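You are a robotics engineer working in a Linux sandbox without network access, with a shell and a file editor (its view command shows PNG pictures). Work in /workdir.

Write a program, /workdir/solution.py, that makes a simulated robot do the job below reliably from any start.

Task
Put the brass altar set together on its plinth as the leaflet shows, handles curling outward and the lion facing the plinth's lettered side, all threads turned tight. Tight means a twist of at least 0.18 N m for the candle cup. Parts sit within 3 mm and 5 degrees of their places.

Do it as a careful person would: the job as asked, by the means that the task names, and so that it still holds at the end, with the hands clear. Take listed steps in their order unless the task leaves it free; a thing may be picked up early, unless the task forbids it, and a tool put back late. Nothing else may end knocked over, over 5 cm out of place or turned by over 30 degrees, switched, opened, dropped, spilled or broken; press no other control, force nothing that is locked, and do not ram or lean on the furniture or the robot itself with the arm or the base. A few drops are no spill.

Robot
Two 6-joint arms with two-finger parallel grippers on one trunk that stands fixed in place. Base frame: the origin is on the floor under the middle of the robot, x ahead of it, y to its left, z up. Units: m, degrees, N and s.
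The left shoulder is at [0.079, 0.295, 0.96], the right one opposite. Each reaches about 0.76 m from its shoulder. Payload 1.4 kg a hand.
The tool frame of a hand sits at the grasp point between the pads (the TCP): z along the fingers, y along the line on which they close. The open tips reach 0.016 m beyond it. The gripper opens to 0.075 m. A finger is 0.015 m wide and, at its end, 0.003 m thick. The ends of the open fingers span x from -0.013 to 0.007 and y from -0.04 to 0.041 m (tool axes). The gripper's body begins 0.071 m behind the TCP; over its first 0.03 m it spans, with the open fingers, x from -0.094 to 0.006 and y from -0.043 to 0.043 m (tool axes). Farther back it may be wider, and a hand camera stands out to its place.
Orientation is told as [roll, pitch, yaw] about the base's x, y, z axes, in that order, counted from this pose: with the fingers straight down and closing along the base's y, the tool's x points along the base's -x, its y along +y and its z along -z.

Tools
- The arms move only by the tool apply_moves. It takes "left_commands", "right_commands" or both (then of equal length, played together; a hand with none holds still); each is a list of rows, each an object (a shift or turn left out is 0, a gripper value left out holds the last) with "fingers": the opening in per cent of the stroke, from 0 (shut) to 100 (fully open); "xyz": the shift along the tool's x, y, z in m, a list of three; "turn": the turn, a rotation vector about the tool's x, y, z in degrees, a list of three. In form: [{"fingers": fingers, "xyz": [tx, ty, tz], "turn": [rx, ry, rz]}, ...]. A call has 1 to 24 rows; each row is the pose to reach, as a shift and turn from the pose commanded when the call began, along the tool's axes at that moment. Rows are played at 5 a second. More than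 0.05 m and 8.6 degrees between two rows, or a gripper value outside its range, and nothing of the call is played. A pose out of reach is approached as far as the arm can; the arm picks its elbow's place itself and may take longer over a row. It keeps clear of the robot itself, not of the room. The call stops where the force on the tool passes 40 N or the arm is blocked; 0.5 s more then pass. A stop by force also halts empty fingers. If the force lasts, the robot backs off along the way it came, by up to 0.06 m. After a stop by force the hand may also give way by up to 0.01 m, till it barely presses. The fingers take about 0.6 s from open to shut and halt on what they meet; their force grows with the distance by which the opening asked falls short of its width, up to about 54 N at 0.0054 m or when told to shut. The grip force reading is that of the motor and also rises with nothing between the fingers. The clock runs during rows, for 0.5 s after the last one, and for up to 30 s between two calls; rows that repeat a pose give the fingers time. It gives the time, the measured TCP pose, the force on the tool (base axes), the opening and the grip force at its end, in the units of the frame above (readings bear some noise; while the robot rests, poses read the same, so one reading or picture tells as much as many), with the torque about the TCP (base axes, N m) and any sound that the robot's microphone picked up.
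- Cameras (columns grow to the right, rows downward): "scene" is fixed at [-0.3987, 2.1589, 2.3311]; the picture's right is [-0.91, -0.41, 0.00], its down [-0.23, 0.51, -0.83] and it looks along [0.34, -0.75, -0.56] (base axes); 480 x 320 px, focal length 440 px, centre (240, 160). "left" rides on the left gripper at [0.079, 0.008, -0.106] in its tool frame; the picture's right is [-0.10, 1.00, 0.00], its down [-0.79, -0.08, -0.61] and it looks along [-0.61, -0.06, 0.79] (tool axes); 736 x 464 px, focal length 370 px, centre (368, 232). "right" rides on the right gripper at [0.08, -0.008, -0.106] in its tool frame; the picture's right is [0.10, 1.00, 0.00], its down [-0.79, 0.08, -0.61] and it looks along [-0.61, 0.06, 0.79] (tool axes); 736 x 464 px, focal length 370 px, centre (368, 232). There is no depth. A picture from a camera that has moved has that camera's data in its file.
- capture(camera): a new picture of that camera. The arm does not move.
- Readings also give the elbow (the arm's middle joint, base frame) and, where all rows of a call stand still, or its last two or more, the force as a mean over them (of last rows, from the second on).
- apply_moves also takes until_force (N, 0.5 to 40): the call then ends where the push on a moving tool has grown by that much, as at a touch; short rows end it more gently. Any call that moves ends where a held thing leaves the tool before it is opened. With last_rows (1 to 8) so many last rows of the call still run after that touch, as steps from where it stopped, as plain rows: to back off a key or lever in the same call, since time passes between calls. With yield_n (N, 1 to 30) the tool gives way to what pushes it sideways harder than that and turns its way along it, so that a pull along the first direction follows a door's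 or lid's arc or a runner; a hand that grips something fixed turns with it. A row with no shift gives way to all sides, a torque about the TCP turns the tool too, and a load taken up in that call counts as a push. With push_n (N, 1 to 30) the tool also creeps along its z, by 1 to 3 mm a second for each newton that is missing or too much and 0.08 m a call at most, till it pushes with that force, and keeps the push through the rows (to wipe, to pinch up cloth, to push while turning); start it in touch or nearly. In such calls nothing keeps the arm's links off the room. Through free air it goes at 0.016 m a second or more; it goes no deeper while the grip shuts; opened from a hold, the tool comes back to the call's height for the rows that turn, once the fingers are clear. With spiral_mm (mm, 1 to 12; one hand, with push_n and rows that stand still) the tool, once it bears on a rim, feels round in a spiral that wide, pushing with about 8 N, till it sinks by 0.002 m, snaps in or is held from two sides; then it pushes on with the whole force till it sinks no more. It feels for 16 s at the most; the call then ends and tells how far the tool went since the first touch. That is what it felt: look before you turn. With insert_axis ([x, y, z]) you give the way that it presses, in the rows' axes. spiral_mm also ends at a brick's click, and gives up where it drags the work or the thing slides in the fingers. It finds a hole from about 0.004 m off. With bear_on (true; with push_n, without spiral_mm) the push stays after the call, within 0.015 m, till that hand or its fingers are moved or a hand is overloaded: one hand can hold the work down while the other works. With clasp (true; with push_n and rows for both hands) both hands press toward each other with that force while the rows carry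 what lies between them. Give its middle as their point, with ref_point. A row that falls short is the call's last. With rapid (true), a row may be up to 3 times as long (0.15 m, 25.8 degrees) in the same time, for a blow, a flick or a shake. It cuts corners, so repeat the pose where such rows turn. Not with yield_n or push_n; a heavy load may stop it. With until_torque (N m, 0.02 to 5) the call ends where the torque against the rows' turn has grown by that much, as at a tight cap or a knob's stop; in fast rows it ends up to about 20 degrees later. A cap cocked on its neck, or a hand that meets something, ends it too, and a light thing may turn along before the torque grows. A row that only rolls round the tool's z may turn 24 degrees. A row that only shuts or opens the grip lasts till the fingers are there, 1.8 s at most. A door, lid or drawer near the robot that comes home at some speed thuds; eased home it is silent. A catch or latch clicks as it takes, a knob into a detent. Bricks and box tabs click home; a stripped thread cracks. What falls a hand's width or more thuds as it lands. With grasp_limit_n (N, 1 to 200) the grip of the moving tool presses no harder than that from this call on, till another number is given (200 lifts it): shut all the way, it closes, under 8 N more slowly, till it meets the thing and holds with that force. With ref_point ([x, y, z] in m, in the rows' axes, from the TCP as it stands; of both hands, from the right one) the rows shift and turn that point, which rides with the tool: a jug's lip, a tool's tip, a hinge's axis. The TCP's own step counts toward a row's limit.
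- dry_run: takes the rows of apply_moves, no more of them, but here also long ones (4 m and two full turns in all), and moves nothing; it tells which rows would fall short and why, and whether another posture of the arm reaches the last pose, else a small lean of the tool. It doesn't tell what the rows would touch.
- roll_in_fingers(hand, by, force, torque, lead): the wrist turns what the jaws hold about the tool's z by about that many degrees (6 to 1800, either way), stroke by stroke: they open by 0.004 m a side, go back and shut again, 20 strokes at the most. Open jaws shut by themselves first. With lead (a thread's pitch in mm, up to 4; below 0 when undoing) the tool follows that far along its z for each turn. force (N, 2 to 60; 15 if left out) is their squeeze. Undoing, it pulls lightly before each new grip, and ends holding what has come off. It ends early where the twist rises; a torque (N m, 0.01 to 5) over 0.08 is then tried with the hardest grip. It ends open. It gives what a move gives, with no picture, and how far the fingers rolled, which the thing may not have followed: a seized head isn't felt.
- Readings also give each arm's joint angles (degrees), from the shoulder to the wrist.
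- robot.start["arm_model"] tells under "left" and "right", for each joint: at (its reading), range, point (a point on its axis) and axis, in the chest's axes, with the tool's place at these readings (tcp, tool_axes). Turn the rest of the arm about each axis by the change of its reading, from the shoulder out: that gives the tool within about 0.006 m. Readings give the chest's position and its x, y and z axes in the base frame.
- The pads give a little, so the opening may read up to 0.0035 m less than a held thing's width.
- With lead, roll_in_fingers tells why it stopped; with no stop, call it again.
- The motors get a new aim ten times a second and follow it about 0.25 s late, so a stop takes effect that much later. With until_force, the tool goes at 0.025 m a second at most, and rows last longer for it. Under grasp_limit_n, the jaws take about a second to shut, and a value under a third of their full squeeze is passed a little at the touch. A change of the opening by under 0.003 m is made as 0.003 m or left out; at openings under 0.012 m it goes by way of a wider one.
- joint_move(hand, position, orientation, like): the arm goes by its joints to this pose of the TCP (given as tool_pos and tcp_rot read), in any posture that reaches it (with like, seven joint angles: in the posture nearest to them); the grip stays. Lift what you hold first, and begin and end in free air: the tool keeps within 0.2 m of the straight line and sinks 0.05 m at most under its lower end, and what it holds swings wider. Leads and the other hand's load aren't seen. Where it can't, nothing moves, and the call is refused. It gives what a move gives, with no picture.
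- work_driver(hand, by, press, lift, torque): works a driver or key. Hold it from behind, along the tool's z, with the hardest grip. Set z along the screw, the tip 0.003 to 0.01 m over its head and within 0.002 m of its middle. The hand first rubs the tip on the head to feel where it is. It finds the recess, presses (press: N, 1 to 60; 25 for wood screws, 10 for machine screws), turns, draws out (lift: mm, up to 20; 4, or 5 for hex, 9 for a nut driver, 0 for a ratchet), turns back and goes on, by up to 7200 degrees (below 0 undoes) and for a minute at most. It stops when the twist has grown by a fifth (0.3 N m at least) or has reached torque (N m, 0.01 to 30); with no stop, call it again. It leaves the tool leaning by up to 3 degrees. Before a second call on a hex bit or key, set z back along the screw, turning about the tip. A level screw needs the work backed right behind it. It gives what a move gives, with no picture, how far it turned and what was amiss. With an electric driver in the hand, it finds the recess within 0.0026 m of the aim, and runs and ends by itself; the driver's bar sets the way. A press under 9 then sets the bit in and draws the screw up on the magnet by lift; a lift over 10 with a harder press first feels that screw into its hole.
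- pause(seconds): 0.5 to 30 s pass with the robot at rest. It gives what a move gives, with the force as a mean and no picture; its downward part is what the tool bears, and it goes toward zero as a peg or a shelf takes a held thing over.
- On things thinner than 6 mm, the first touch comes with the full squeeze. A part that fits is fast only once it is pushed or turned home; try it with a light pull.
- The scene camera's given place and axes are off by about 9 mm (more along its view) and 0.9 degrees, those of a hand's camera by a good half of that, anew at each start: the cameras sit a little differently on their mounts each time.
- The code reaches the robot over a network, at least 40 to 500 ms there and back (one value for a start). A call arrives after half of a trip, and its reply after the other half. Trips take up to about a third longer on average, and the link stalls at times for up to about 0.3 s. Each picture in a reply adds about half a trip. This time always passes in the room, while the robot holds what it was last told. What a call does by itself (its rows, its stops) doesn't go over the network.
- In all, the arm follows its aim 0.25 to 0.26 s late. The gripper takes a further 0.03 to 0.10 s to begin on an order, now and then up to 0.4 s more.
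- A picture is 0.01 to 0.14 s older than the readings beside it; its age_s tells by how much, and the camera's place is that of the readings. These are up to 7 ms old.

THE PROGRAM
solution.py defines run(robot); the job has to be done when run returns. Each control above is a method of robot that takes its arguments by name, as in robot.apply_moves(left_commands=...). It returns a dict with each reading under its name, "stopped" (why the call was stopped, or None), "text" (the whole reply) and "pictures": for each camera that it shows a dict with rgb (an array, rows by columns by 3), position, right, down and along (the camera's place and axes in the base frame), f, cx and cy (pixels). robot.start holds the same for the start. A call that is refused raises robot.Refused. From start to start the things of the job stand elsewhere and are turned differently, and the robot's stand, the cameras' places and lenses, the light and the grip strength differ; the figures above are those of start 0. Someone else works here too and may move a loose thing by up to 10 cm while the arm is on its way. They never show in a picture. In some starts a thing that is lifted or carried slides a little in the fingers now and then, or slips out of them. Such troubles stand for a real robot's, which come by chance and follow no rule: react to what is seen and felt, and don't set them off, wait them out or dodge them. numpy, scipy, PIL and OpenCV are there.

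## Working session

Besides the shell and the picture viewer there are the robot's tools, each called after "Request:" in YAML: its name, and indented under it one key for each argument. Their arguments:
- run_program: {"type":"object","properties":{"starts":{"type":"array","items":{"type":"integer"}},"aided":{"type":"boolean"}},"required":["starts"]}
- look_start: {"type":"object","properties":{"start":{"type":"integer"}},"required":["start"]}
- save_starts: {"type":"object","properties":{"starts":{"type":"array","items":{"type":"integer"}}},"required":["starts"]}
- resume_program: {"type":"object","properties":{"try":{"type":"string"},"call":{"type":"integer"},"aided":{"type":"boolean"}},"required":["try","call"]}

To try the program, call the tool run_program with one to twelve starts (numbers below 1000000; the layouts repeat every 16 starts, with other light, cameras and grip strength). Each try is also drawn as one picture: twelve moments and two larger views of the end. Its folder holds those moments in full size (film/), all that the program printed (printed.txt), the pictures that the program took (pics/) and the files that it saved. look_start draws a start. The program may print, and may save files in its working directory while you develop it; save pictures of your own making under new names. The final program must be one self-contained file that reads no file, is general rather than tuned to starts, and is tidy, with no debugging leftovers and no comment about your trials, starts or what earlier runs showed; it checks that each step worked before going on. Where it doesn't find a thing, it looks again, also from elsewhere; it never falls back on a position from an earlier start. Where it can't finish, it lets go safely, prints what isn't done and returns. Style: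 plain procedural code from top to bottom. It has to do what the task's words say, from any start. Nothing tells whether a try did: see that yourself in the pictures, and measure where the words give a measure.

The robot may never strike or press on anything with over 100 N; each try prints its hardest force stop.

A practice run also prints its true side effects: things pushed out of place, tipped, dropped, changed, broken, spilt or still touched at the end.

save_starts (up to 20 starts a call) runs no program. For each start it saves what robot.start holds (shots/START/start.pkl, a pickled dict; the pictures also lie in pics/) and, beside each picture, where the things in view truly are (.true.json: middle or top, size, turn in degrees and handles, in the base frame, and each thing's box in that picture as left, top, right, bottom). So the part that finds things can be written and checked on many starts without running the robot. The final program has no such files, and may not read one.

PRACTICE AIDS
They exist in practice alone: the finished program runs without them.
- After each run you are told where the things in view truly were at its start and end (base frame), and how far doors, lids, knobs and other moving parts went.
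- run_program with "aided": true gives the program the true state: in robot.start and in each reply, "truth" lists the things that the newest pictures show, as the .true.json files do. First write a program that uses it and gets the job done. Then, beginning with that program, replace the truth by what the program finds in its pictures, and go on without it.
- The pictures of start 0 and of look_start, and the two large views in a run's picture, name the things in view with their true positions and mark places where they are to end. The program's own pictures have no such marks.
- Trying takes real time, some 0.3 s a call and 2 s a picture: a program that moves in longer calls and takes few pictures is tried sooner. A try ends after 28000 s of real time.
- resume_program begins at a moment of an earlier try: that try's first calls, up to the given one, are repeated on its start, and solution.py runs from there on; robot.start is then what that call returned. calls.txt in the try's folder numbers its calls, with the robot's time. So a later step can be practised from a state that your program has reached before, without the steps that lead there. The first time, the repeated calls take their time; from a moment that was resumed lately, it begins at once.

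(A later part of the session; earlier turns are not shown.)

```bash
cd /workdir; cat dev/p1_geometry.py dev/p2_shapes.py
```

```text
import cv2
import numpy as np
from scipy.interpolate import CubicSpline
from scipy.linalg import block_diag
from scipy.ndimage import map_coordinates
from scipy.spatial import ConvexHull, cKDTree
from scipy.spatial.transform import Rotation

# ---------------------------------------------------------------- geometry

MM = 0.001
UP = np.array([0.0, 0.0, 1.0])


def unit(v):
    v = np.asarray(v, float)
    return v / (np.linalg.norm(v, axis=-1, keepdims=True) + 1e-12)


def pose(R=np.eye(3), p=(0, 0, 0)):
    """A 4 x 4 pose. This and the next helpers also take stacks of poses."""
    T = np.zeros(np.broadcast_shapes(np.shape(R)[:-2], np.shape(p)[:-1]) + (4, 4))
    T[..., :3, :3], T[..., :3, 3], T[..., 3, 3] = R, p, 1
    return T


def shift(x=0.0, y=0.0, z=0.0):
    return pose(p=np.stack(np.broadcast_arrays(x, y, z), -1))


def turn(axis, degrees):
    i, j = {"x": (1, 2), "y": (2, 0), "z": (0, 1)}[axis]
    c, s = np.cos(np.radians(degrees)), np.sin(np.radians(degrees))
    T = np.tile(np.eye(4), np.shape(degrees) + (1, 1))
    T[..., i, i], T[..., i, j], T[..., j, i], T[..., j, j] = c, -s, s, c
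    return T


def inverse(T):
    R = np.swapaxes(T[..., :3, :3], -1, -2)
    return pose(R, -(R @ T[..., :3, 3:])[..., 0])


def apply(T, points):
    moved = np.asarray(points) @ np.swapaxes(T[..., :3, :3], -1, -2)
    return moved + (T[:3, 3] if T.ndim == 2 else T[..., None, :3, 3])


def combine(*stacks):
    """Every product of one pose from each stack."""
    T = np.eye(4)[None]
    for stack_of_poses in stacks:
        T = (T[:, None] @ np.reshape(stack_of_poses, (1, -1, 4, 4))).reshape(-1, 4, 4)
    return T


def from_twist(x):
    return pose(cv2.Rodrigues(np.array(x[3:], float))[0], x[:3])


def to_twist(T):
    return np.r_[T[:3, 3], Rotation.from_matrix(T[:3, :3]).as_rotvec()]


def gap(A, B):
    """Distance (m) and angle (degrees) between two poses."""
    x = to_twist(inverse(A) @ B)
    return np.linalg.norm(x[:3]), np.degrees(np.linalg.norm(x[3:]))


def heading(v):
    return np.degrees(np.arctan2(v[..., 1], v[..., 0]))


def lean(T):
    """The angle of a pose's z axis from straight up."""
    return np.degrees(np.arccos(np.clip(T[..., 2, 2], -1, 1)))


def wrap(degrees, period=360.0):
    return (degrees + period / 2) % period - period / 2


# ---------------------------------------------------------------- solids, in mm


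def polygon_distance(polygon, u, v):
    """Signed distance to a polygon, negative inside."""
    best, inside = np.full(u.shape, np.inf), np.zeros(u.shape, bool)
    for a, b in zip(polygon, np.roll(polygon, -1, 0)):
        e, du, dv = b - a, u - a[0], v - a[1]
        t = np.clip((du * e[0] + dv * e[1]) / (e @ e + 1e-12), 0, 1)
        best = np.minimum(best, (du - t * e[0]) ** 2 + (dv - t * e[1]) ** 2)
        inside ^= ((a[1] > v) != (b[1] > v)) & (du < e[0] * dv / (e[1] + 1e-12))
    return np.sqrt(best) * np.where(inside, -1, 1)


def profile_distance(profile, r, z):
    """Signed distance to a profile of (radius, height); an open one is closed inward."""
    if np.abs(profile[0] - profile[-1]).max() > 1e-9:
        profile = np.vstack([[-500, profile[0, 1]], profile, [-500, profile[-1, 1]]])
    if r.size < 50000:
        return polygon_distance(profile, r, z)
    step = max(0.25, np.sqrt(np.ptp(r) * np.ptp(z) / 60000))
    table = polygon_distance(profile, *np.meshgrid(np.arange(r.min(), r.max() + step, step),
                                                   np.arange(z.min(), z.max() + step, step), indexing="ij"))
    return map_coordinates(table, [(r - r.min()) / step, (z - z.min()) / step], order=1, mode="nearest")


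def lathe(profile, T=np.eye(4), sectors=64):
    """A solid of revolution; the profile runs from the bottom round the outside."""
    profile = np.array(profile, float)
    a = np.arange(sectors) * 2 * np.pi / sectors
    r, z = profile[:, :1], profile[:, 1:]
    mesh = np.stack([r * np.cos(a), r * np.sin(a), z + 0 * a], -1)
    return dict(mesh=mesh, T=T, distance=lambda p: profile_distance(profile, np.hypot(p[:, 0], p[:, 1]), p[:, 2]))


def moulding(outline, profile, T=np.eye(4)):
    """An anticlockwise outline, widened by r at each height z of the profile."""
    outline, profile = np.array(outline, float), np.array(profile, float)
    out = unit(np.roll(outline, -1, 0) - outline)[:, ::-1] * [1, -1]
    mitre = (out + np.roll(out, 1, 0)) / (1 + np.sum(out * np.roll(out, 1, 0), 1, keepdims=True))
    mesh = np.array([np.c_[outline + r * mitre, np.full(len(outline), z)] for r, z in profile])

    def distance(p):
        if len(outline) == 4:
            r = np.max([(p[:, :2] - a) @ n for a, n in zip(outline, out)], 0)
        else:
            r = polygon_distance(outline, p[:, 0], p[:, 1])
        return profile_distance(profile, r, p[:, 2])
    return dict(mesh=mesh, T=T, distance=distance)


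def rectangle(a, b):
    return [(a, -b), (a, b), (-a, b), (-a, -b)]


def slab(bottom, top):
    return [(-0.3, bottom), (0, bottom), (0, top), (-0.3, top)]


def box(x0, x1, y0, y1, z0, z1):
    return moulding([(x1, y0), (x1, y1), (x0, y1), (x0, y0)], slab(z0, z1))


def curve(points):
    """A smooth profile through the points."""
    t = np.arange(len(points))
    return list(CubicSpline(t, points, bc_type="natural")(np.arange(0, t[-1] + 0.1, 0.5)))


def spheroid(centre, radius, half_length=None, axis=(0, 0, 1)):
    a = np.linspace(-np.pi / 2, np.pi / 2, 13)
    R = Rotation.align_vectors([unit(axis)], [UP])[0].as_matrix()
    return lathe(np.c_[radius * np.cos(a), (half_length or radius) * np.sin(a)], pose(R, centre), 20)


def stack(levels):
    """A solid through rectangles (z, x0, x1, y0, y1) at rising heights."""
    L = np.array(levels, float)
    rings = [[(x1, y0, z), (x1, y1, z), (x0, y1, z), (x0, y0, z)] for z, x0, x1, y0, y1 in L]
    mesh = np.array([[np.mean(rings[0], 0)] * 4] + rings + [[np.mean(rings[-1], 0)] * 4])

    def distance(p):
        x0, x1, y0, y1 = (np.interp(p[:, 2], L[:, 0], L[:, k]) for k in (1, 2, 3, 4))
        d = np.array([np.maximum(0.75 * (x0 - p[:, 0]), p[:, 0] - x1), np.maximum(y0 - p[:, 1], p[:, 1] - y1),
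                      np.maximum(L[0, 0] - p[:, 2], p[:, 2] - L[-1, 0])])
        return np.linalg.norm(np.maximum(d, 0), axis=0) + np.minimum(d.max(0), 0)
    return dict(mesh=mesh, T=np.eye(4), distance=distance)


def solids_distance(solids, points):
    return np.min([s["distance"](apply(inverse(s["T"]), points)) for s in solids] + [np.full(len(points), 1e3)], 0)


def mesh_edges(solid):
    """Start, end and the two face normals of every edge of a solid."""
    A = apply(solid["T"], solid["mesh"])
    B = np.roll(A, -1, 1)
    N = unit(np.cross(B[:-1] - A[1:], B[1:] - A[:-1]))
    rings, seams = (A[1:-1], B[1:-1], N[:-1], N[1:]), (A[:-1], A[1:], np.roll(N, 1, 1), N)
    return [np.vstack([r.reshape(-1, 3), s.reshape(-1, 3)]) for r, s in zip(rings, seams)]


def build_model(solids, step=1.0):
    """Edge samples, surface points and a distance grid of a union of solids, in metres."""
    samples = []
    for solid in solids:
        a, b, n1, n2 = mesh_edges(solid)
        count = np.ceil(np.linalg.norm(b - a, axis=1) / 1.2 - 1e-6).astype(int)
        count[np.sum(n1 * n2, 1) > 1 - 1e-7] = 0
        edge = np.repeat(np.arange(len(a)), count)
        along = (np.arange(len(edge)) - np.repeat(np.cumsum(count) - count, count) + 0.5) / count[edge]
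        p = a[edge] + along[:, None] * (b - a)[edge]
        others = [s for s in solids if s is not solid]
        bare = np.maximum(*(solids_distance(others, p + 0.4 * n[edge]) for n in (n1, n2))) > 0.1
        samples.append([x[bare] for x in (p, (b - a)[edge] / count[edge, None], n1[edge], n2[edge])])
    p, piece, n1, n2 = (np.vstack(x) for x in zip(*samples))
    corners = np.vstack([apply(s["T"], s["mesh"]).reshape(-1, 3) for s in solids])
    low, high = corners.min(0) - 4 * step, corners.max(0) + 4 * step
    cells = np.stack(np.meshgrid(*(np.arange(a, b, step) for a, b in zip(low, high)), indexing="ij"), -1)
    grid = solids_distance(solids, cells.reshape(-1, 3)).reshape(cells.shape[:3])
    skin = cells[(grid <= 0.3 * step) & (grid > -0.9 * step)]
    skin = skin[np.unique(np.floor(skin / max(3.0, 2.5 * step)), axis=0, return_index=True)[1]]
    return dict(p=p * MM, piece=piece * MM, n1=n1, n2=n2, crease=np.sum(n1 * n2, 1) < np.cos(np.radians(24)),
                grid=(grid * MM).astype(np.float32), low=low * MM, high=cells[-1, -1, -1] * MM, step=step * MM,
                skin=skin * MM, hull=corners[ConvexHull(corners).vertices] * MM, centre=cells[grid < 0].mean(0) * MM)


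def model_distance(model, points):
    """Distance of points (in the model's frame) from its surface."""
    near = np.clip(points, model["low"], model["high"])
    d = map_coordinates(model["grid"], ((near - model["low"]) / model["step"]).T, order=1, mode="nearest")
    beyond = np.linalg.norm(points - near, axis=1)
    return np.where(beyond > 0, np.hypot(beyond + 3 * model["step"], d - 3 * model["step"]), d)


def blocked(model, points, eye, margin):
    """Which of the points the model hides from the eye (all in the model's frame)."""
    ray = eye - points
    length = np.linalg.norm(ray, axis=1)
    ray = ray / length[:, None] + 1e-12
    a, b = (model["low"] - points) / ray, (model["high"] - points) / ray
    first, last = np.maximum(np.minimum(a, b).max(1), 0), np.minimum(np.maximum(a, b).min(1), length)
    hit = last > first
    if hit.any():
        count = int(min(90, (last - first)[hit].max() / (1.3 * model["step"]))) + 2
        t = first[hit, None] + (last - first)[hit, None] * np.linspace(0, 1, count)
        d = model_distance(model, (points[hit, None] + t[..., None] * ray[hit, None]).reshape(-1, 3)).reshape(t.shape)
        hit[hit] = (d < np.minimum(margin, 0.1 * t) - 0.15 * MM).any(1)
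    return hit

# ---------------------------------------------------------------- the things, in mm, each on its own foot

LEG_HEADINGS = (-90, 30, 150)
PLINTH_TOP = 27.0
SOCKET_X, SOCKET_TOP = 49.4, 66.0


def plinth_solids():
    """The lettered side faces -y."""
    edge = [(2 * np.cos(a) - 2, PLINTH_TOP - 2 + 2 * np.sin(a)) for a in np.radians(np.arange(0, 91, 18))]
    frame = [(-1, 27), (0, 27), (0, 33.6), (-3.2, 33.6), (-5.1, 31.3), (-5.1, 27), (-1, 27)]
    return [moulding(rectangle(174.9, 54.9), [(-5, 4), (0, 4)] + edge + [(-5, PLINTH_TOP)])] + \
        [moulding(rectangle(30.8, 30.8), frame, shift(x)) for x in (-130, 130)]


def ring_solids():
    ring = [(11, 27), (12.1, 27), (12.1, 32.7), (8.9, 32.7), (6.8, 29.8), (6.8, 27), (11, 27)]
    return [lathe(ring, turn("z", a) @ shift(32), 40) for a in LEG_HEADINGS]


def censer_solids():
    body = [(0, 22), (16, 22.5)] + curve([(25, 26), (31, 31), (38.2, 38), (42, 46), (43.7, 52.2)]) + \
        [(44.5, 53.2), (44.5, 54.6)] + curve([(43.7, 55.5), (41.1, 63), (36.4, 70), (27.7, 77.4)]) + \
        [(27.7, 94.4), (29, 95.9), (29, 97), (24.5, 97), (23.3, 92), (23.3, 51.5), (0, 51.5)]
    socket = [(-7, 47.8), (0, 47.8), (0, SOCKET_TOP), (-1.7, SOCKET_TOP), (-3.1, 62.5), (-3.1, 51), (-7, 51)]
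    leg = [(0, 0), (3.6, 0)] + curve([(6, 2), (5.9, 6), (5.2, 12), (4.9, 18), (5.7, 24), (8.1, 30)]) + [(0, 36)]
    return [lathe(body)] + [moulding(rectangle(7.4, 7.4), socket, shift(x)) for x in (-SOCKET_X, SOCKET_X)] + \
        [lathe(leg, turn("z", a) @ shift(32), 24) for a in LEG_HEADINGS]


def ash_cup_solids():
    return [lathe([(0, 0), (19.7, 0), (22.4, 2.7), (22.4, 34), (29, 34), (29, 46), (20.8, 46), (19.6, 42.1),
                   (19.6, 3), (0, 3)])]


def handle_solids():
    """The curl points along +x."""
    inner = [(4.1, 15.1), (3.4, 30.1), (-3.5, 48.2), (-2.3, 63.2), (4.6, 74.5), (15.8, 77.5)]
    outer = [(14.7, 83.2), (0.6, 79.9), (-8.6, 65.4), (-9.7, 48.3), (-2.9, 30.1), (-4.1, 15.1)]
    return [moulding(inner + outer, slab(-7, 7), turn("x", 90)),
            lathe([(0, -7.5), (5.6, -7.5), (5.6, 7.5), (0, 7.5)], turn("x", 90) @ shift(15.6, 77.2), 32),
            moulding(rectangle(4.1, 4), [(-3, 0), (-0.9, 0), (0, 1.5), (0, 16), (-3, 16)])]


def lid_solids():
    """The lion faces -y."""
    dome = [(0, 0), (17, 0), (18.5, 1.5), (18.5, 8), (28.9, 8)] + \
        curve([(28.9, 10.9), (26.7, 15), (23.3, 19), (18.4, 23), (13.9, 26.3)]) + [(0, 26.3)]
    lion = [spheroid((0, -4.6, 54.2), 8.4), spheroid((0, -12.6, 52.4), 4.8), spheroid((0, -2.9, 39.5), 8.1, 8.6),
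            spheroid((0, 4.7, 33), 8.6, 10, (0, 1, 0)), spheroid((0, 13.9, 44.1), 3.4, 8.9, (0, 0.26, 1))]
    lion += [spheroid((7.5 * k, -2.9, 61.3), 1.5, 3.1) for k in (-1, 1)]
    lion += [spheroid((5.1 * k, -9.1, 33.3), 2.5, 8.5) for k in (-1, 1)]
    lion += [spheroid((8 * np.sin(a), 1.1, 52.2 + 8 * np.cos(a)), 2.7) for a in np.radians(np.arange(-3, 4) * 41.3)]
    return [lathe(dome)] + lion


def candlestick_solids():
    stem = [(0, 4)] + curve([(21.5, 10.7), (20.4, 15), (17.1, 20), (12.3, 24.6), (6.4, 28)]) + \
        [(6.4, 29), (10.4, 32), (10.4, 32.8), (6.4, 37.1)] + \
        curve([(8.5, 42), (11.2, 48), (12.5, 54), (12.8, 60), (10.5, 66), (8.5, 72), (7.8, 80), (7.6, 90)]) + \
        [(8.8, 95.1), (12, 99.5), (12, 104.2), (3.9, 104.2), (3.9, 130), (2.3, 131.7), (0, 131.7)]
    return [moulding(rectangle(24.8, 24.8), [(-5, 0), (0, 0), (0, 7.3), (-1.6, 10.7), (-5, 10.7)]),
            lathe(stem, sectors=48)]


def pan_solids():
    return [lathe([(4.2, 0), (27, 0), (36, 5.9), (36, 7.2), (25.8, 1.9), (11.9, 1.9), (11.9, 16), (4.2, 16), (4.2, 0)])]


def candle_cup_solids():
    return [lathe([(4.6, 10), (4.6, 0), (11.3, 0), (13.5, 13.7), (14.7, 17.9), (14.8, 32.8), (15.8, 37), (10.7, 37),
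                   (10.7, 17.3), (4.6, 17.3), (4.6, 10)], sectors=48)]


def leaflet_solids():
    return [moulding([(-97, 0), (97, 0), (10, 265), (2, 265)], slab(-210, 210), turn("x", 90))]


# A finger's cross-sections in the tool frame: z, x from and to, inner and outer face.
FINGER = [(-60, -90, 6.5, 4.7, 26.3), (-44, -66, 6.4, 3.8, 20.2), (-28, -48.3, 6.2, 2.9, 13.5),
          (-12, -33.6, 6.1, 1.8, 7.1), (-2, -19.3, 6, 0, 5.5), (6, -13.2, 6, 0, 4), (14, -4.9, 5.9, -0.1, 2.6)]

# Kind: its solids, the step of its distance grid, and its material.
SHAPES = {
    "plinth": (plinth_solids, 1.2, "wood"),
    "rings": (ring_solids, 0.8, "brass"),
    "censer": (censer_solids, 1.0, "brass"),
    "ash cup": (ash_cup_solids, 0.8, "copper"),
    "handle": (handle_solids, 0.6, "brass"),
    "lid": (lid_solids, 0.8, "brass"),
    "candlestick": (candlestick_solids, 0.8, "brass"),
    "drip pan": (pan_solids, 0.6, "brass"),
    "candle cup": (candle_cup_solids, 0.6, "brass"),
    "block": (lambda: [box(-45, 45, -15.5, 15.5, 0, 20), box(-61, 61, -11, 11, 0, 3)], 1.5, "wood"),
    "leaflet": (leaflet_solids, 5.0, "paper"),
    "finger +": (lambda: [stack(FINGER)], 1.0, "grey"),
    "finger -": (lambda: [stack([(z, a, b, -d, -c) for z, a, b, c, d in FINGER])], 1.0, "grey"),
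    "palm": (lambda: [box(-94, 10, -66, 66, -92, -57), box(-73, -15, -29, 29, -200, -92)], 3.0, "grey"),
}
MODELS = {}

# How many turns about its own axis leave a kind of part as it was; a round one is tried in 24.
FOLDS = {"censer": 1, "ash cup": 24, "handle": 1, "lid": 1, "candlestick": 4, "drip pan": 24, "candle cup": 24}

# In the leaflet's order: each part, what it sits on, its pose there, and how far it is lowered into it.
PLACES = {
    "censer": ("plinth", shift(z=PLINTH_TOP * MM), 0.006),
    "ash cup": ("censer", shift(z=0.063), 0.034),
    "handle 1": ("censer", shift(0.0494, 0, 0.051), 0.015),
    "handle 2": ("censer", shift(-0.0494, 0, 0.051) @ turn("z", 180), 0.015),
    "lid": ("ash cup", shift(z=0.038), 0.008),
    "candlestick 1": ("plinth", shift(0.13, 0, PLINTH_TOP * MM), 0.007),
    "candlestick 2": ("plinth", shift(-0.13, 0, PLINTH_TOP * MM), 0.007),
    "drip pan 1": ("candlestick 1", shift(z=0.1042), 0.027),
    "drip pan 2": ("candlestick 2", shift(z=0.1042), 0.027),
    "candle cup 1": ("candlestick 1", shift(z=0.1202), 0.011),
    "candle cup 2": ("candlestick 2", shift(z=0.1202), 0.011),
}
PARTS = {name: name.rstrip(" 12") for name in PLACES}


def symmetries(kind):
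    return turn("z", np.arange(FOLDS[kind]) * 360 / FOLDS[kind])


def headings(kind, rest, step=15):
    """A rest pose turned about the vertical, in all the ways that differ."""
    return turn("z", np.arange(0, 360 / (FOLDS[kind] if abs(rest[2, 2]) > 0.99 else 1), step)) @ rest


def rest_poses(kind):
    """The poses in which a part lies still on a level surface, with its centre over the origin."""
    centre = MODELS[kind]["centre"]
    planes = ConvexHull(MODELS[kind]["hull"] - centre).equations
    planes = planes[((-planes[:, 3:] * planes[:, :3]) @ planes[:, :3].T + planes[:, 3]).max(1) < 1e-5]
    rests = []
    for plane in planes[np.argsort(-planes[:, 3])]:
        if all((symmetries(kind)[:, :3, :3] @ plane[:3] @ T[2, :3]).min() > -np.cos(np.radians(20)) for T in rests):
            R = Rotation.align_vectors([-UP], [plane[:3]])[0].as_matrix()
            rests.append(pose(R, -plane[3] * UP - R @ centre))
    return rests


def build_models():
    for kind, (solids, step, paint) in SHAPES.items():
        MODELS[kind] = dict(build_model(solids(), step), paint=paint)
    for kind in FOLDS:
        MODELS[kind]["rests"] = rest_poses(kind)
    unshaded = MODELS["plinth"]["p"][:, 2] > 0.02
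    MODELS["plinth"].update({key: MODELS["plinth"][key][unshaded] for key in ("p", "piece", "n1", "n2", "crease")})
```

```bash
cd /workdir; cat dev/p3_frames.py dev/p4_vision.py
```

```text
# ---------------------------------------------------------------- the scene: a tree of frames

SIDES = {"left": 1, "right": -1}
FRAMES = {}
STATE = {}


class Setback(Exception):
    """A step went wrong in a way that another look and another try may mend."""


class Lost(Setback):
    """A thing is not where it was thought to be."""

    def __init__(self, name, how):
        super().__init__("the %s %s" % (name, how))
        self.name = name


def add_frame(name, parent, rel, kind=None):
    FRAMES[name] = dict(parent=parent, rel=rel, drift=np.zeros(6), kind=kind, model=MODELS.get(kind))


def lineage(name):
    return [] if name is None else [name] + lineage(FRAMES[name]["parent"])


def world(name):
    return np.eye(4) if name is None else world(FRAMES[name]["parent"]) @ FRAMES[name]["rel"]


def put(name, T, parent=None):
    """Give a frame the world pose T; from now on it rides on the parent."""
    FRAMES[name].update(parent=parent, rel=inverse(world(parent)) @ T, drift=np.zeros(6))


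def nudge(name, x):
    """Shift a frame along, and turn it in place about, its parent's axes. For a hand, x corrects its joints."""
    frame = FRAMES[name]
    frame["drift"] = frame["drift"] + x
    frame["rel"] = pose(from_twist(x)[:3, :3] @ frame["rel"][:3, :3], frame["rel"][:3, 3] + x[:3])


def spread(x, y, z, rx, ry, rz):
    """The covariance of a pose from its spreads in mm and degrees."""
    return np.diag(np.r_[np.array([x, y, z]) * MM, np.radians([rx, ry, rz])] ** 2)


def bodies():
    return [name for name, frame in FRAMES.items() if frame["model"] is not None]


def obstacles():
    return [name for name in bodies() if lineage(name)[-1] not in SIDES]


def own_parts(hand):
    return [hand + " " + kind for kind in ("finger +", "finger -", "palm")]


def held(hand):
    return next((name for name in bodies() if FRAMES[name]["parent"] == hand and name not in own_parts(hand)), None)


def table_height():
    return world("table")[2, 3]


# ---------------------------------------------------------------- the arms

LIMITS = np.array([[-148, 173], [-88, 118], [20, 175], [-88, 88], [2, 178], [-118, 118]])
UPPER_ARM, FOREARM = 0.264, np.array([0.245, 0.06])
FINGERS_DOWN = turn("y", 180)
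STROKE = 0.075
ARMS = {}


def other(hand):
    return "right" if hand == "left" else "left"


def shoulder(hand):
    return STATE["chest"] @ shift(0.06, 0.3 * SIDES[hand])


def joint_frames(hand, q):
    """The frames of the six joints and of the tool."""
    side, q = SIDES[hand], np.moveaxis(q, -1, 0)
    frames = [shoulder(hand) @ turn("z", -side * q[0])]
    for link in (shift(0.02) @ turn("y", q[1]), shift(z=UPPER_ARM) @ turn("y", q[2] - 90),
                 shift(FOREARM[0], 0, FOREARM[1]) @ turn("y", q[3]), shift(0.074) @ turn("z", side * (q[4] - 90)),
                 turn("x", -side * q[5]), shift(0.1663, 0, -0.044) @ turn("y", 90)):
        frames.append(frames[-1] @ link)
    return frames


def solve_joints(hand, T):
    """The joint angles for tool poses, and the degrees left to the nearest limit."""
    side, T = SIDES[hand], inverse(shoulder(hand)) @ T
    wrist = T[..., :3, 3] - 0.1663 * T[..., :3, 2] - 0.044 * T[..., :3, 0]
    swing = np.arctan2(wrist[..., 1], wrist[..., 0])
    c, s = np.cos(swing)[..., None], np.sin(swing)[..., None]
    ahead, across = c * T[..., 0, :3] + s * T[..., 1, :3], c * T[..., 1, :3] - s * T[..., 0, :3]
    yaw, pitch = np.arcsin(np.clip(across[..., 2], -1, 1)), np.arctan2(-T[..., 2, 2], ahead[..., 2])
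    out = np.hypot(wrist[..., 0], wrist[..., 1]) - 0.02 - 0.074 * np.cos(pitch)
    high = wrist[..., 2] + 0.074 * np.sin(pitch)
    a, b, c = UPPER_ARM, np.hypot(*FOREARM), np.hypot(out, high)
    raised = np.arctan2(out, high) - np.arccos(np.clip((a * a + c * c - b * b) / (2 * a * c), -1, 1))
    bent = np.arccos(np.clip((c * c - a * a - b * b) / (2 * a * b), -1, 1)) + np.arctan2(*FOREARM[::-1])
    q = np.degrees(np.stack([-side * swing, raised, bent, pitch - raised - bent + np.pi / 2, np.pi / 2 + side * yaw,
                             -side * np.arctan2(across[..., 0], across[..., 1])], -1))
    read = q - joint_errors(hand)
    return q, np.minimum(read - LIMITS[:, 0], LIMITS[:, 1] - read).min(-1)


def leaning(azimuth, tilt, roll=0):
    """Fingers tilted from straight down toward an azimuth, then rolled."""
    return turn("z", azimuth) @ turn("y", -np.asarray(tilt)) @ FINGERS_DOWN @ turn("z", roll)


def joint_errors(hand):
    """What calibration found, and the correction for where the arm works now."""
    return ARMS[hand]["errors"] + np.degrees(FRAMES[hand]["drift"])


def joints(hand):
    return ARMS[hand]["read"] + joint_errors(hand)


def stage(readings):
    """Set the hands' frames from their joint readings and openings."""
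    for hand, (q, opening) in readings.items():
        ARMS[hand].update(read=q, opening=opening)
        ARMS[hand]["links"] = joint_frames(hand, joints(hand))
        FRAMES[hand]["rel"] = ARMS[hand]["links"][-1]
        FRAMES[hand + " finger +"]["rel"] = shift(y=opening / 2)
        FRAMES[hand + " finger -"]["rel"] = shift(y=-opening / 2)


def read_pose(reply, hand):
    R = Rotation.from_euler("xyz", reply[hand + "_tcp_rot"], degrees=True).as_matrix()
    return pose(R, reply[hand + "_tool_pos"]) @ FINGERS_DOWN


def take_readings(reply):
    STATE["reply"] = reply
    STATE["readings"] = {h: (solve_joints(h, read_pose(reply, h))[0], reply[h + "_opening"]) for h in SIDES}
    stage(STATE["readings"])


def set_up_arms(robot):
    start = robot.start
    STATE.update(robot=robot, chest=pose(Rotation.from_matrix(np.array(start["chest axes"]).T).as_matrix(),
                                         start["chest position"]))
    for hand in SIDES:
        picture = start["pictures"][hand]
        R = Rotation.from_matrix(np.array([picture["right"], picture["down"], picture["along"]]).T).as_matrix()
        ARMS[hand] = dict(lens=np.array([picture["f"], picture["cx"] - 0.5, picture["cy"] - 0.5]), errors=np.zeros(6))
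        add_frame(hand, None, np.eye(4))
        add_frame(hand + " camera", hand, inverse(read_pose(start, hand)) @ pose(R, picture["position"]))
        for name in own_parts(hand):
            add_frame(name, hand, np.eye(4), name[len(hand) + 1:])
    add_frame("table", None, shift(z=STATE["chest"][2, 3] - 0.22))
    take_readings(start)


# ---------------------------------------------------------------- pictures

TONES = np.float32([[0.35, 0.5, 0.15], [1, -1, 0], [0, 0.7, -0.7]]).T
# Polished metal takes on the colours of what it mirrors.
LOOKS = {"brass": ("brass", "copper"), "copper": ("brass", "copper", "wood"), "wood": ("wood",), "grey": ("grey",)}


def ramp(x, a, b):
    return np.clip((x - a) / (b - a), 0, 1)


def make_view(rgb, hand, readings):
    """A picture, with how much each pixel looks like each material. The grey gripper gives the white balance."""
    soft = cv2.GaussianBlur(rgb.astype(np.float32), (0, 0), 0.7) + 6
    red, yellow, light = np.log(soft[..., 0] / soft[..., 1]), np.log(soft[..., 1] / soft[..., 2]), soft[..., 1]
    gripper = np.s_[425:, 290:450]
    red, yellow = red - np.median(red[gripper]), yellow - np.median(yellow[gripper])
    hue, depth = np.degrees(np.arctan2(yellow, red)), np.hypot(red, yellow)
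    gleam = ramp(light, 170, 225) * ramp(yellow, 0.04, 0.12)
    paints = dict(
        brass=np.maximum(ramp(hue, 36, 50) * ramp(hue, 135, 115) * ramp(yellow, 0.2, 0.32), gleam),
        copper=ramp(hue, 18, 28) * ramp(hue, 58, 48) * ramp(depth, 0.36, 0.48),
        wood=ramp(hue, -40, -15) * ramp(red, 0.03, 0.13) * np.maximum(ramp(hue, 32, 22), ramp(hue, 55, 42) * ramp(depth, 0.5, 0.4)),
        grey=ramp(depth, 0.16, 0.08) * ramp(light, 170, 140),
        paper=ramp(light, 150, 190) * ramp(depth, 0.25, 0.15),
        green=ramp(red, -0.03, -0.12) * ramp(light, 190, 160))
    grain = np.median(np.linalg.norm(np.diff(cv2.blur(rgb[:400] @ TONES, (1, 3)), axis=1), axis=2))
    return dict(rgb=rgb, hand=hand, readings=readings, slack=np.zeros(6), lens=ARMS[hand]["lens"], faint=3 + 1.5 * grain,
                paints={k: np.uint8(255 * v) for k, v in paints.items()})


def look(hand):
    return make_view(STATE["robot"].capture(camera=hand)["pictures"][hand]["rgb"], hand, STATE["readings"])


def each(views):
    """Go through views with the arms set as they stood for each, and leave them as they stand now."""
    try:
        for view in views:
            q, opening = view["readings"][view["hand"]]
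            stage({**view["readings"], view["hand"]: (q + np.degrees(view["slack"]), opening)})
            yield view
    finally:
        stage(STATE["readings"])


def eye(view):
    return world(view["hand"] + " camera")


def paint_of(view, name):
    return np.max([view["paints"][paint] for paint in LOOKS[FRAMES[name]["model"]["paint"]]], 0) * np.float32(1 / 255)


def project(lens, points):
    return points[..., :2] / np.maximum(points[..., 2:], 1e-3) * lens[0] + lens[1:]


def pixels(view, points):
    return project(view["lens"], apply(inverse(eye(view)), points))


def in_picture(u):
    return (u > 4).all(-1) & (u < [731, 459]).all(-1)


def pixel_ray(lens, u):
    u = np.asarray(u, float)
    return unit(np.concatenate([(u - lens[1:]) / lens[0], np.ones(u.shape[:-1] + (1,))], -1))


def sample(image, u, kind=cv2.INTER_LINEAR):
    u = np.clip(u, -9000, 9000).astype(np.float32)
    return cv2.remap(image, u[..., 0], u[..., 1], kind, borderMode=cv2.BORDER_REPLICATE)


def cover(view, names, grow):
    """The pixels within the bodies' convex outlines, grown by some pixels."""
    mask = np.zeros(view["rgb"].shape[:2], np.uint8)
    for name in names:
        points = apply(inverse(eye(view)) @ world(name), FRAMES[name]["model"]["hull"])
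        if (points[:, 2] > 0.02).sum() > 3:
            u = project(view["lens"], points[points[:, 2] > 0.02])
            cv2.fillConvexPoly(mask, cv2.convexHull(np.int32(np.round(u))), 1)
    return cv2.dilate(mask, np.ones((2 * grow + 1,) * 2, np.uint8))


# ---------------------------------------------------------------- fitting shapes to pictures


def outline(view, name, spacing):
    """The visible edge points of a body: place on it, pixel, normal, and whether it is an outer edge."""
    model, lens, to_camera = FRAMES[name]["model"], view["lens"], inverse(eye(view))
    T = to_camera @ world(name)
    if not in_picture(project(lens, apply(T, model["hull"]))).any():
        return None
    origin = inverse(T)[:3, 3]
    facing1, facing2 = (np.einsum("ij,ij->i", model[n], origin - model["p"]) > 0 for n in ("n1", "n2"))
    i = np.nonzero((facing1 != facing2) | (model["crease"] & facing1))[0]
    q = apply(T, model["p"][i])
    u = project(lens, q)
    along = project(lens, q + model["piece"][i] @ T[:3, :3].T) - u
    length = np.linalg.norm(along, axis=1) * ((q[:, 2] > 0.03) & in_picture(u))
    if length.sum() < 10 * spacing:
        return None
    k = np.unique(np.searchsorted(np.cumsum(length), np.arange(0.5, length.sum(), spacing)))
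    i, q, u, normal = i[k], q[k], u[k], unit(along[k])[:, ::-1] * [1, -1]
    outward = (model["n1"][i] + model["n2"][i]) @ T[:3, :3].T
    normal *= np.sign(np.sum((project(lens, q + 1e-4 * outward) - u) * normal, 1, keepdims=True) + 1e-12)
    lifted = model["p"][i] + 0.25 * MM * unit(model["n1"][i] * facing1[i, None] + model["n2"][i] * facing2[i, None])
    seen, outer = ~blocked(model, lifted, origin, 0), facing1[i] != facing2[i]
    lifted, past = apply(T, lifted), pixel_ray(lens, u + 2.0 * normal) * 0.9
    for body in bodies():
        back, shape = inverse(to_camera @ world(body)), FRAMES[body]["model"]
        if body != name and seen.any():
            margin = 0.3 * MM if body in lineage(name) or name in lineage(body) else 1.2 * MM
            seen[seen] = ~blocked(shape, apply(back, lifted[seen]), back[:3, 3], margin)
        if shape["paint"] in LOOKS[model["paint"]] and (seen & outer).any():
            outer[seen & outer] = ~blocked(shape, apply(back, past[seen & outer]), back[:3, 3], 0)
    if seen.sum() < 6:
        return None
    return dict(p=model["p"][i[seen]], u=u[seen], normal=normal[seen], outer=outer[seen], depth=q[seen, 2])


def edge_candidates(view, name, line, reach):
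    """Offsets and weights of the picture's edges along the normal of each outline point."""
    s = np.arange(-reach - 2.5, reach + 2.6, 0.5)
    track = line["u"][:, None] + s[None, :, None] * line["normal"][:, None]
    side, rgb = 1.2 * line["normal"][:, None, ::-1] * [1, -1], view["rgb"].astype(np.float32)
    tone = sum(sample(rgb, track + k * side, cv2.INTER_CUBIC) for k in (-1, 0, 1)) @ TONES / 3
    slope = np.linalg.norm(tone[:, 5:-3] - tone[:, 3:-5], axis=2)
    a, b, c = slope[:, :-2], slope[:, 1:-1], slope[:, 2:]
    peak = (b > a) & (b >= c)
    paint = sample(paint_of(view, name), track)
    inside, beyond = np.maximum(paint[:, :-10], paint[:, 2:-8]), np.minimum(paint[:, 10:], paint[:, 8:-2])
    match = np.where(line["outer"][:, None], 0.06 + 0.94 * inside * (1 - beyond), 0.15 + 0.45 * inside * beyond)
    offset = s[5:-5] + 0.25 * (a - c) / np.minimum(a - 2 * b + c, -1e-6) * peak
    return offset, peak * match * b ** 3 / (b ** 3 + view["faint"] ** 3)


def pixel_motion(view, name, points, free):
    """How the pixels of a body's points move as the free frames are nudged (points x 2 x 6 for each frame)."""
    C, X = eye(view), apply(world(name), points)
    q = apply(inverse(C), X)
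    G = np.stack([np.outer(1 / q[:, 2], C[:3, k]) - np.outer(q[:, k] / q[:, 2] ** 2, C[:3, 2]) for k in (0, 1)], 1)
    blocks = []
    for frame in free:
        moved = G * view["lens"][0] * ((frame in lineage(name)) - (frame in lineage(view["hand"] + " camera")))
        if frame in SIDES:
            side = SIDES[frame]
            for link, k, sign in zip(ARMS[frame]["links"], (2, 1, 1, 1, 2, 0), (-side, 1, 1, 1, side, -side)):
                blocks.append(moved @ np.cross(sign * link[:3, k], X - link[:3, 3])[..., None])
        else:
            axes = world(FRAMES[frame]["parent"])[:3, :3]
            blocks += [moved @ axes, np.cross((X - world(frame)[:3, 3])[:, None], moved) @ axes]
    return np.concatenate(blocks, 2)


def nudge_all(free, x):
    for name, part in zip(free, x.reshape(-1, 6)):
        nudge(name, part)
    stage(STATE["readings"])


def seek(views, names, priors, scale=1.0, tries=600, rounds=7):
    """Move the frames in priors (name: covariance) till the bodies' outlines enclose their colours: wide and rough."""
    free, parts = list(priors), []
    for view in each(views):
        for name in names:
            line = outline(view, name, 6.0)
            if line and line["outer"].sum() > 3:
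                p, u, normal = (line[key][line["outer"]] for key in ("p", "u", "normal"))
                parts.append((paint_of(view, name), u, normal, pixel_motion(view, name, p, free).reshape(2 * len(p), -1)))
    if not parts:
        return
    cov, drift = block_diag(*priors.values()), np.concatenate([FRAMES[name]["drift"] for name in free])
    random, mean, info, cov = np.random.default_rng(0), 0 * drift, np.linalg.inv(cov), cov * scale ** 2
    motion = np.vstack([part[3] for part in parts])
    for _ in range(rounds):
        width = np.clip(0.5 * np.sqrt(np.mean(np.sum(motion @ cov * motion, 1))), 1.5, 8.0)
        x = mean + random.standard_normal((tries, len(mean))) @ np.linalg.cholesky(cov).T
        x[0] = mean
        score = -0.002 * np.sum((x + drift) @ info * (x + drift), 1)
        for paint, u, normal, m in parts:
            soft, at = cv2.GaussianBlur(paint, (0, 0), 0.6 * width), u + (x @ m.T).reshape(tries, -1, 2)
            score += (sample(soft, at - width * normal) - sample(soft, at + width * normal)).sum(1) * 2 / len(motion)
        best = x[np.argsort(-score)[:tries // 15]]
        mean, cov = best[:tries // 60].mean(0), 0.8 * np.cov(best.T) + 0.2 * cov
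    nudge_all(free, mean)


def fit(views, names, priors, widths=(3.0, 1.6, 0.9), slack=0.001):
    """Move the frames in priors till the bodies' edges lie on the pictures' edges.

    Each view may also correct its arm's joints by about slack degrees, and each outline may be a little bolder or
    leaner. Returns for each body the share of its outer edge points that were found, their number, and the share
    of all its edge points."""
    free, slacks = list(priors), np.radians(np.repeat(slack * np.ones(len(views)), 6))
    for width in widths:
        rows, bold = [], []
        for k, view in enumerate(each(views)):
            for name in names:
                line = outline(view, name, max(2.5, width))
                if line:
                    J = np.einsum("ij,ijk->ik", line["normal"], pixel_motion(view, name, line["p"], free + [view["hand"]]))
                    J = np.hstack([J[:, :-6], np.kron(np.eye(len(views))[k], J[:, -6:])])
                    offset, weight = edge_candidates(view, name, line, int(3 * width) + 1)
                    scale = MM * view["lens"][0] / line["depth"][:, None]
                    rows.append((J, offset, weight, line["outer"], scale, np.full(len(J), names.index(name))))
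                    bold.append((0.3 + 0.15 * scale) * line["outer"][:, None])
        if not rows:
            return {name: (0.0, 0, 0.0) for name in names}
        J, offset, weight, outer, scale, owner = (np.concatenate(column) for column in zip(*rows))
        J = np.hstack([J, block_diag(*bold)])
        info = np.linalg.inv(block_diag(*priors.values(), np.diag(slacks ** 2), np.eye(len(bold))))
        drift = np.concatenate([FRAMES[name]["drift"] for name in free] + [view["slack"] for view in views])
        drift, x = np.r_[drift, np.zeros(len(bold))], np.zeros(len(info))
        for _ in range(8):
            belief = weight * np.exp(-0.5 * ((offset - (J @ x)[:, None]) / width) ** 2)
            total = belief.sum(1)
            aim = (belief * offset).sum(1) / (total + 1e-9)
            trust = total / (total + 0.25) / ((1.5 * width) ** 2 + 2 * scale[:, 0] ** 2)
            x = np.linalg.solve(J.T @ (J * trust[:, None]) + info, J.T @ (trust * aim) - info @ drift)
        for view, part in zip(views, x[6 * len(free):-len(bold)].reshape(-1, 6)):
            view["slack"] = view["slack"] + part
        nudge_all(free, x[:6 * len(free)])
    miss = np.abs(offset - (J @ x)[:, None])
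    hit = (weight * (miss < np.maximum(1.3, 0.7 * scale))).max(1) > np.where(outer, 0.3, 0.2)
    return {name: (hit[outer & (owner == k)].sum() / (np.sum(outer & (owner == k)) + 3), np.sum(outer & (owner == k)),
                   hit[owner == k].sum() / (np.sum(owner == k) + 3)) for k, name in enumerate(names)}
```

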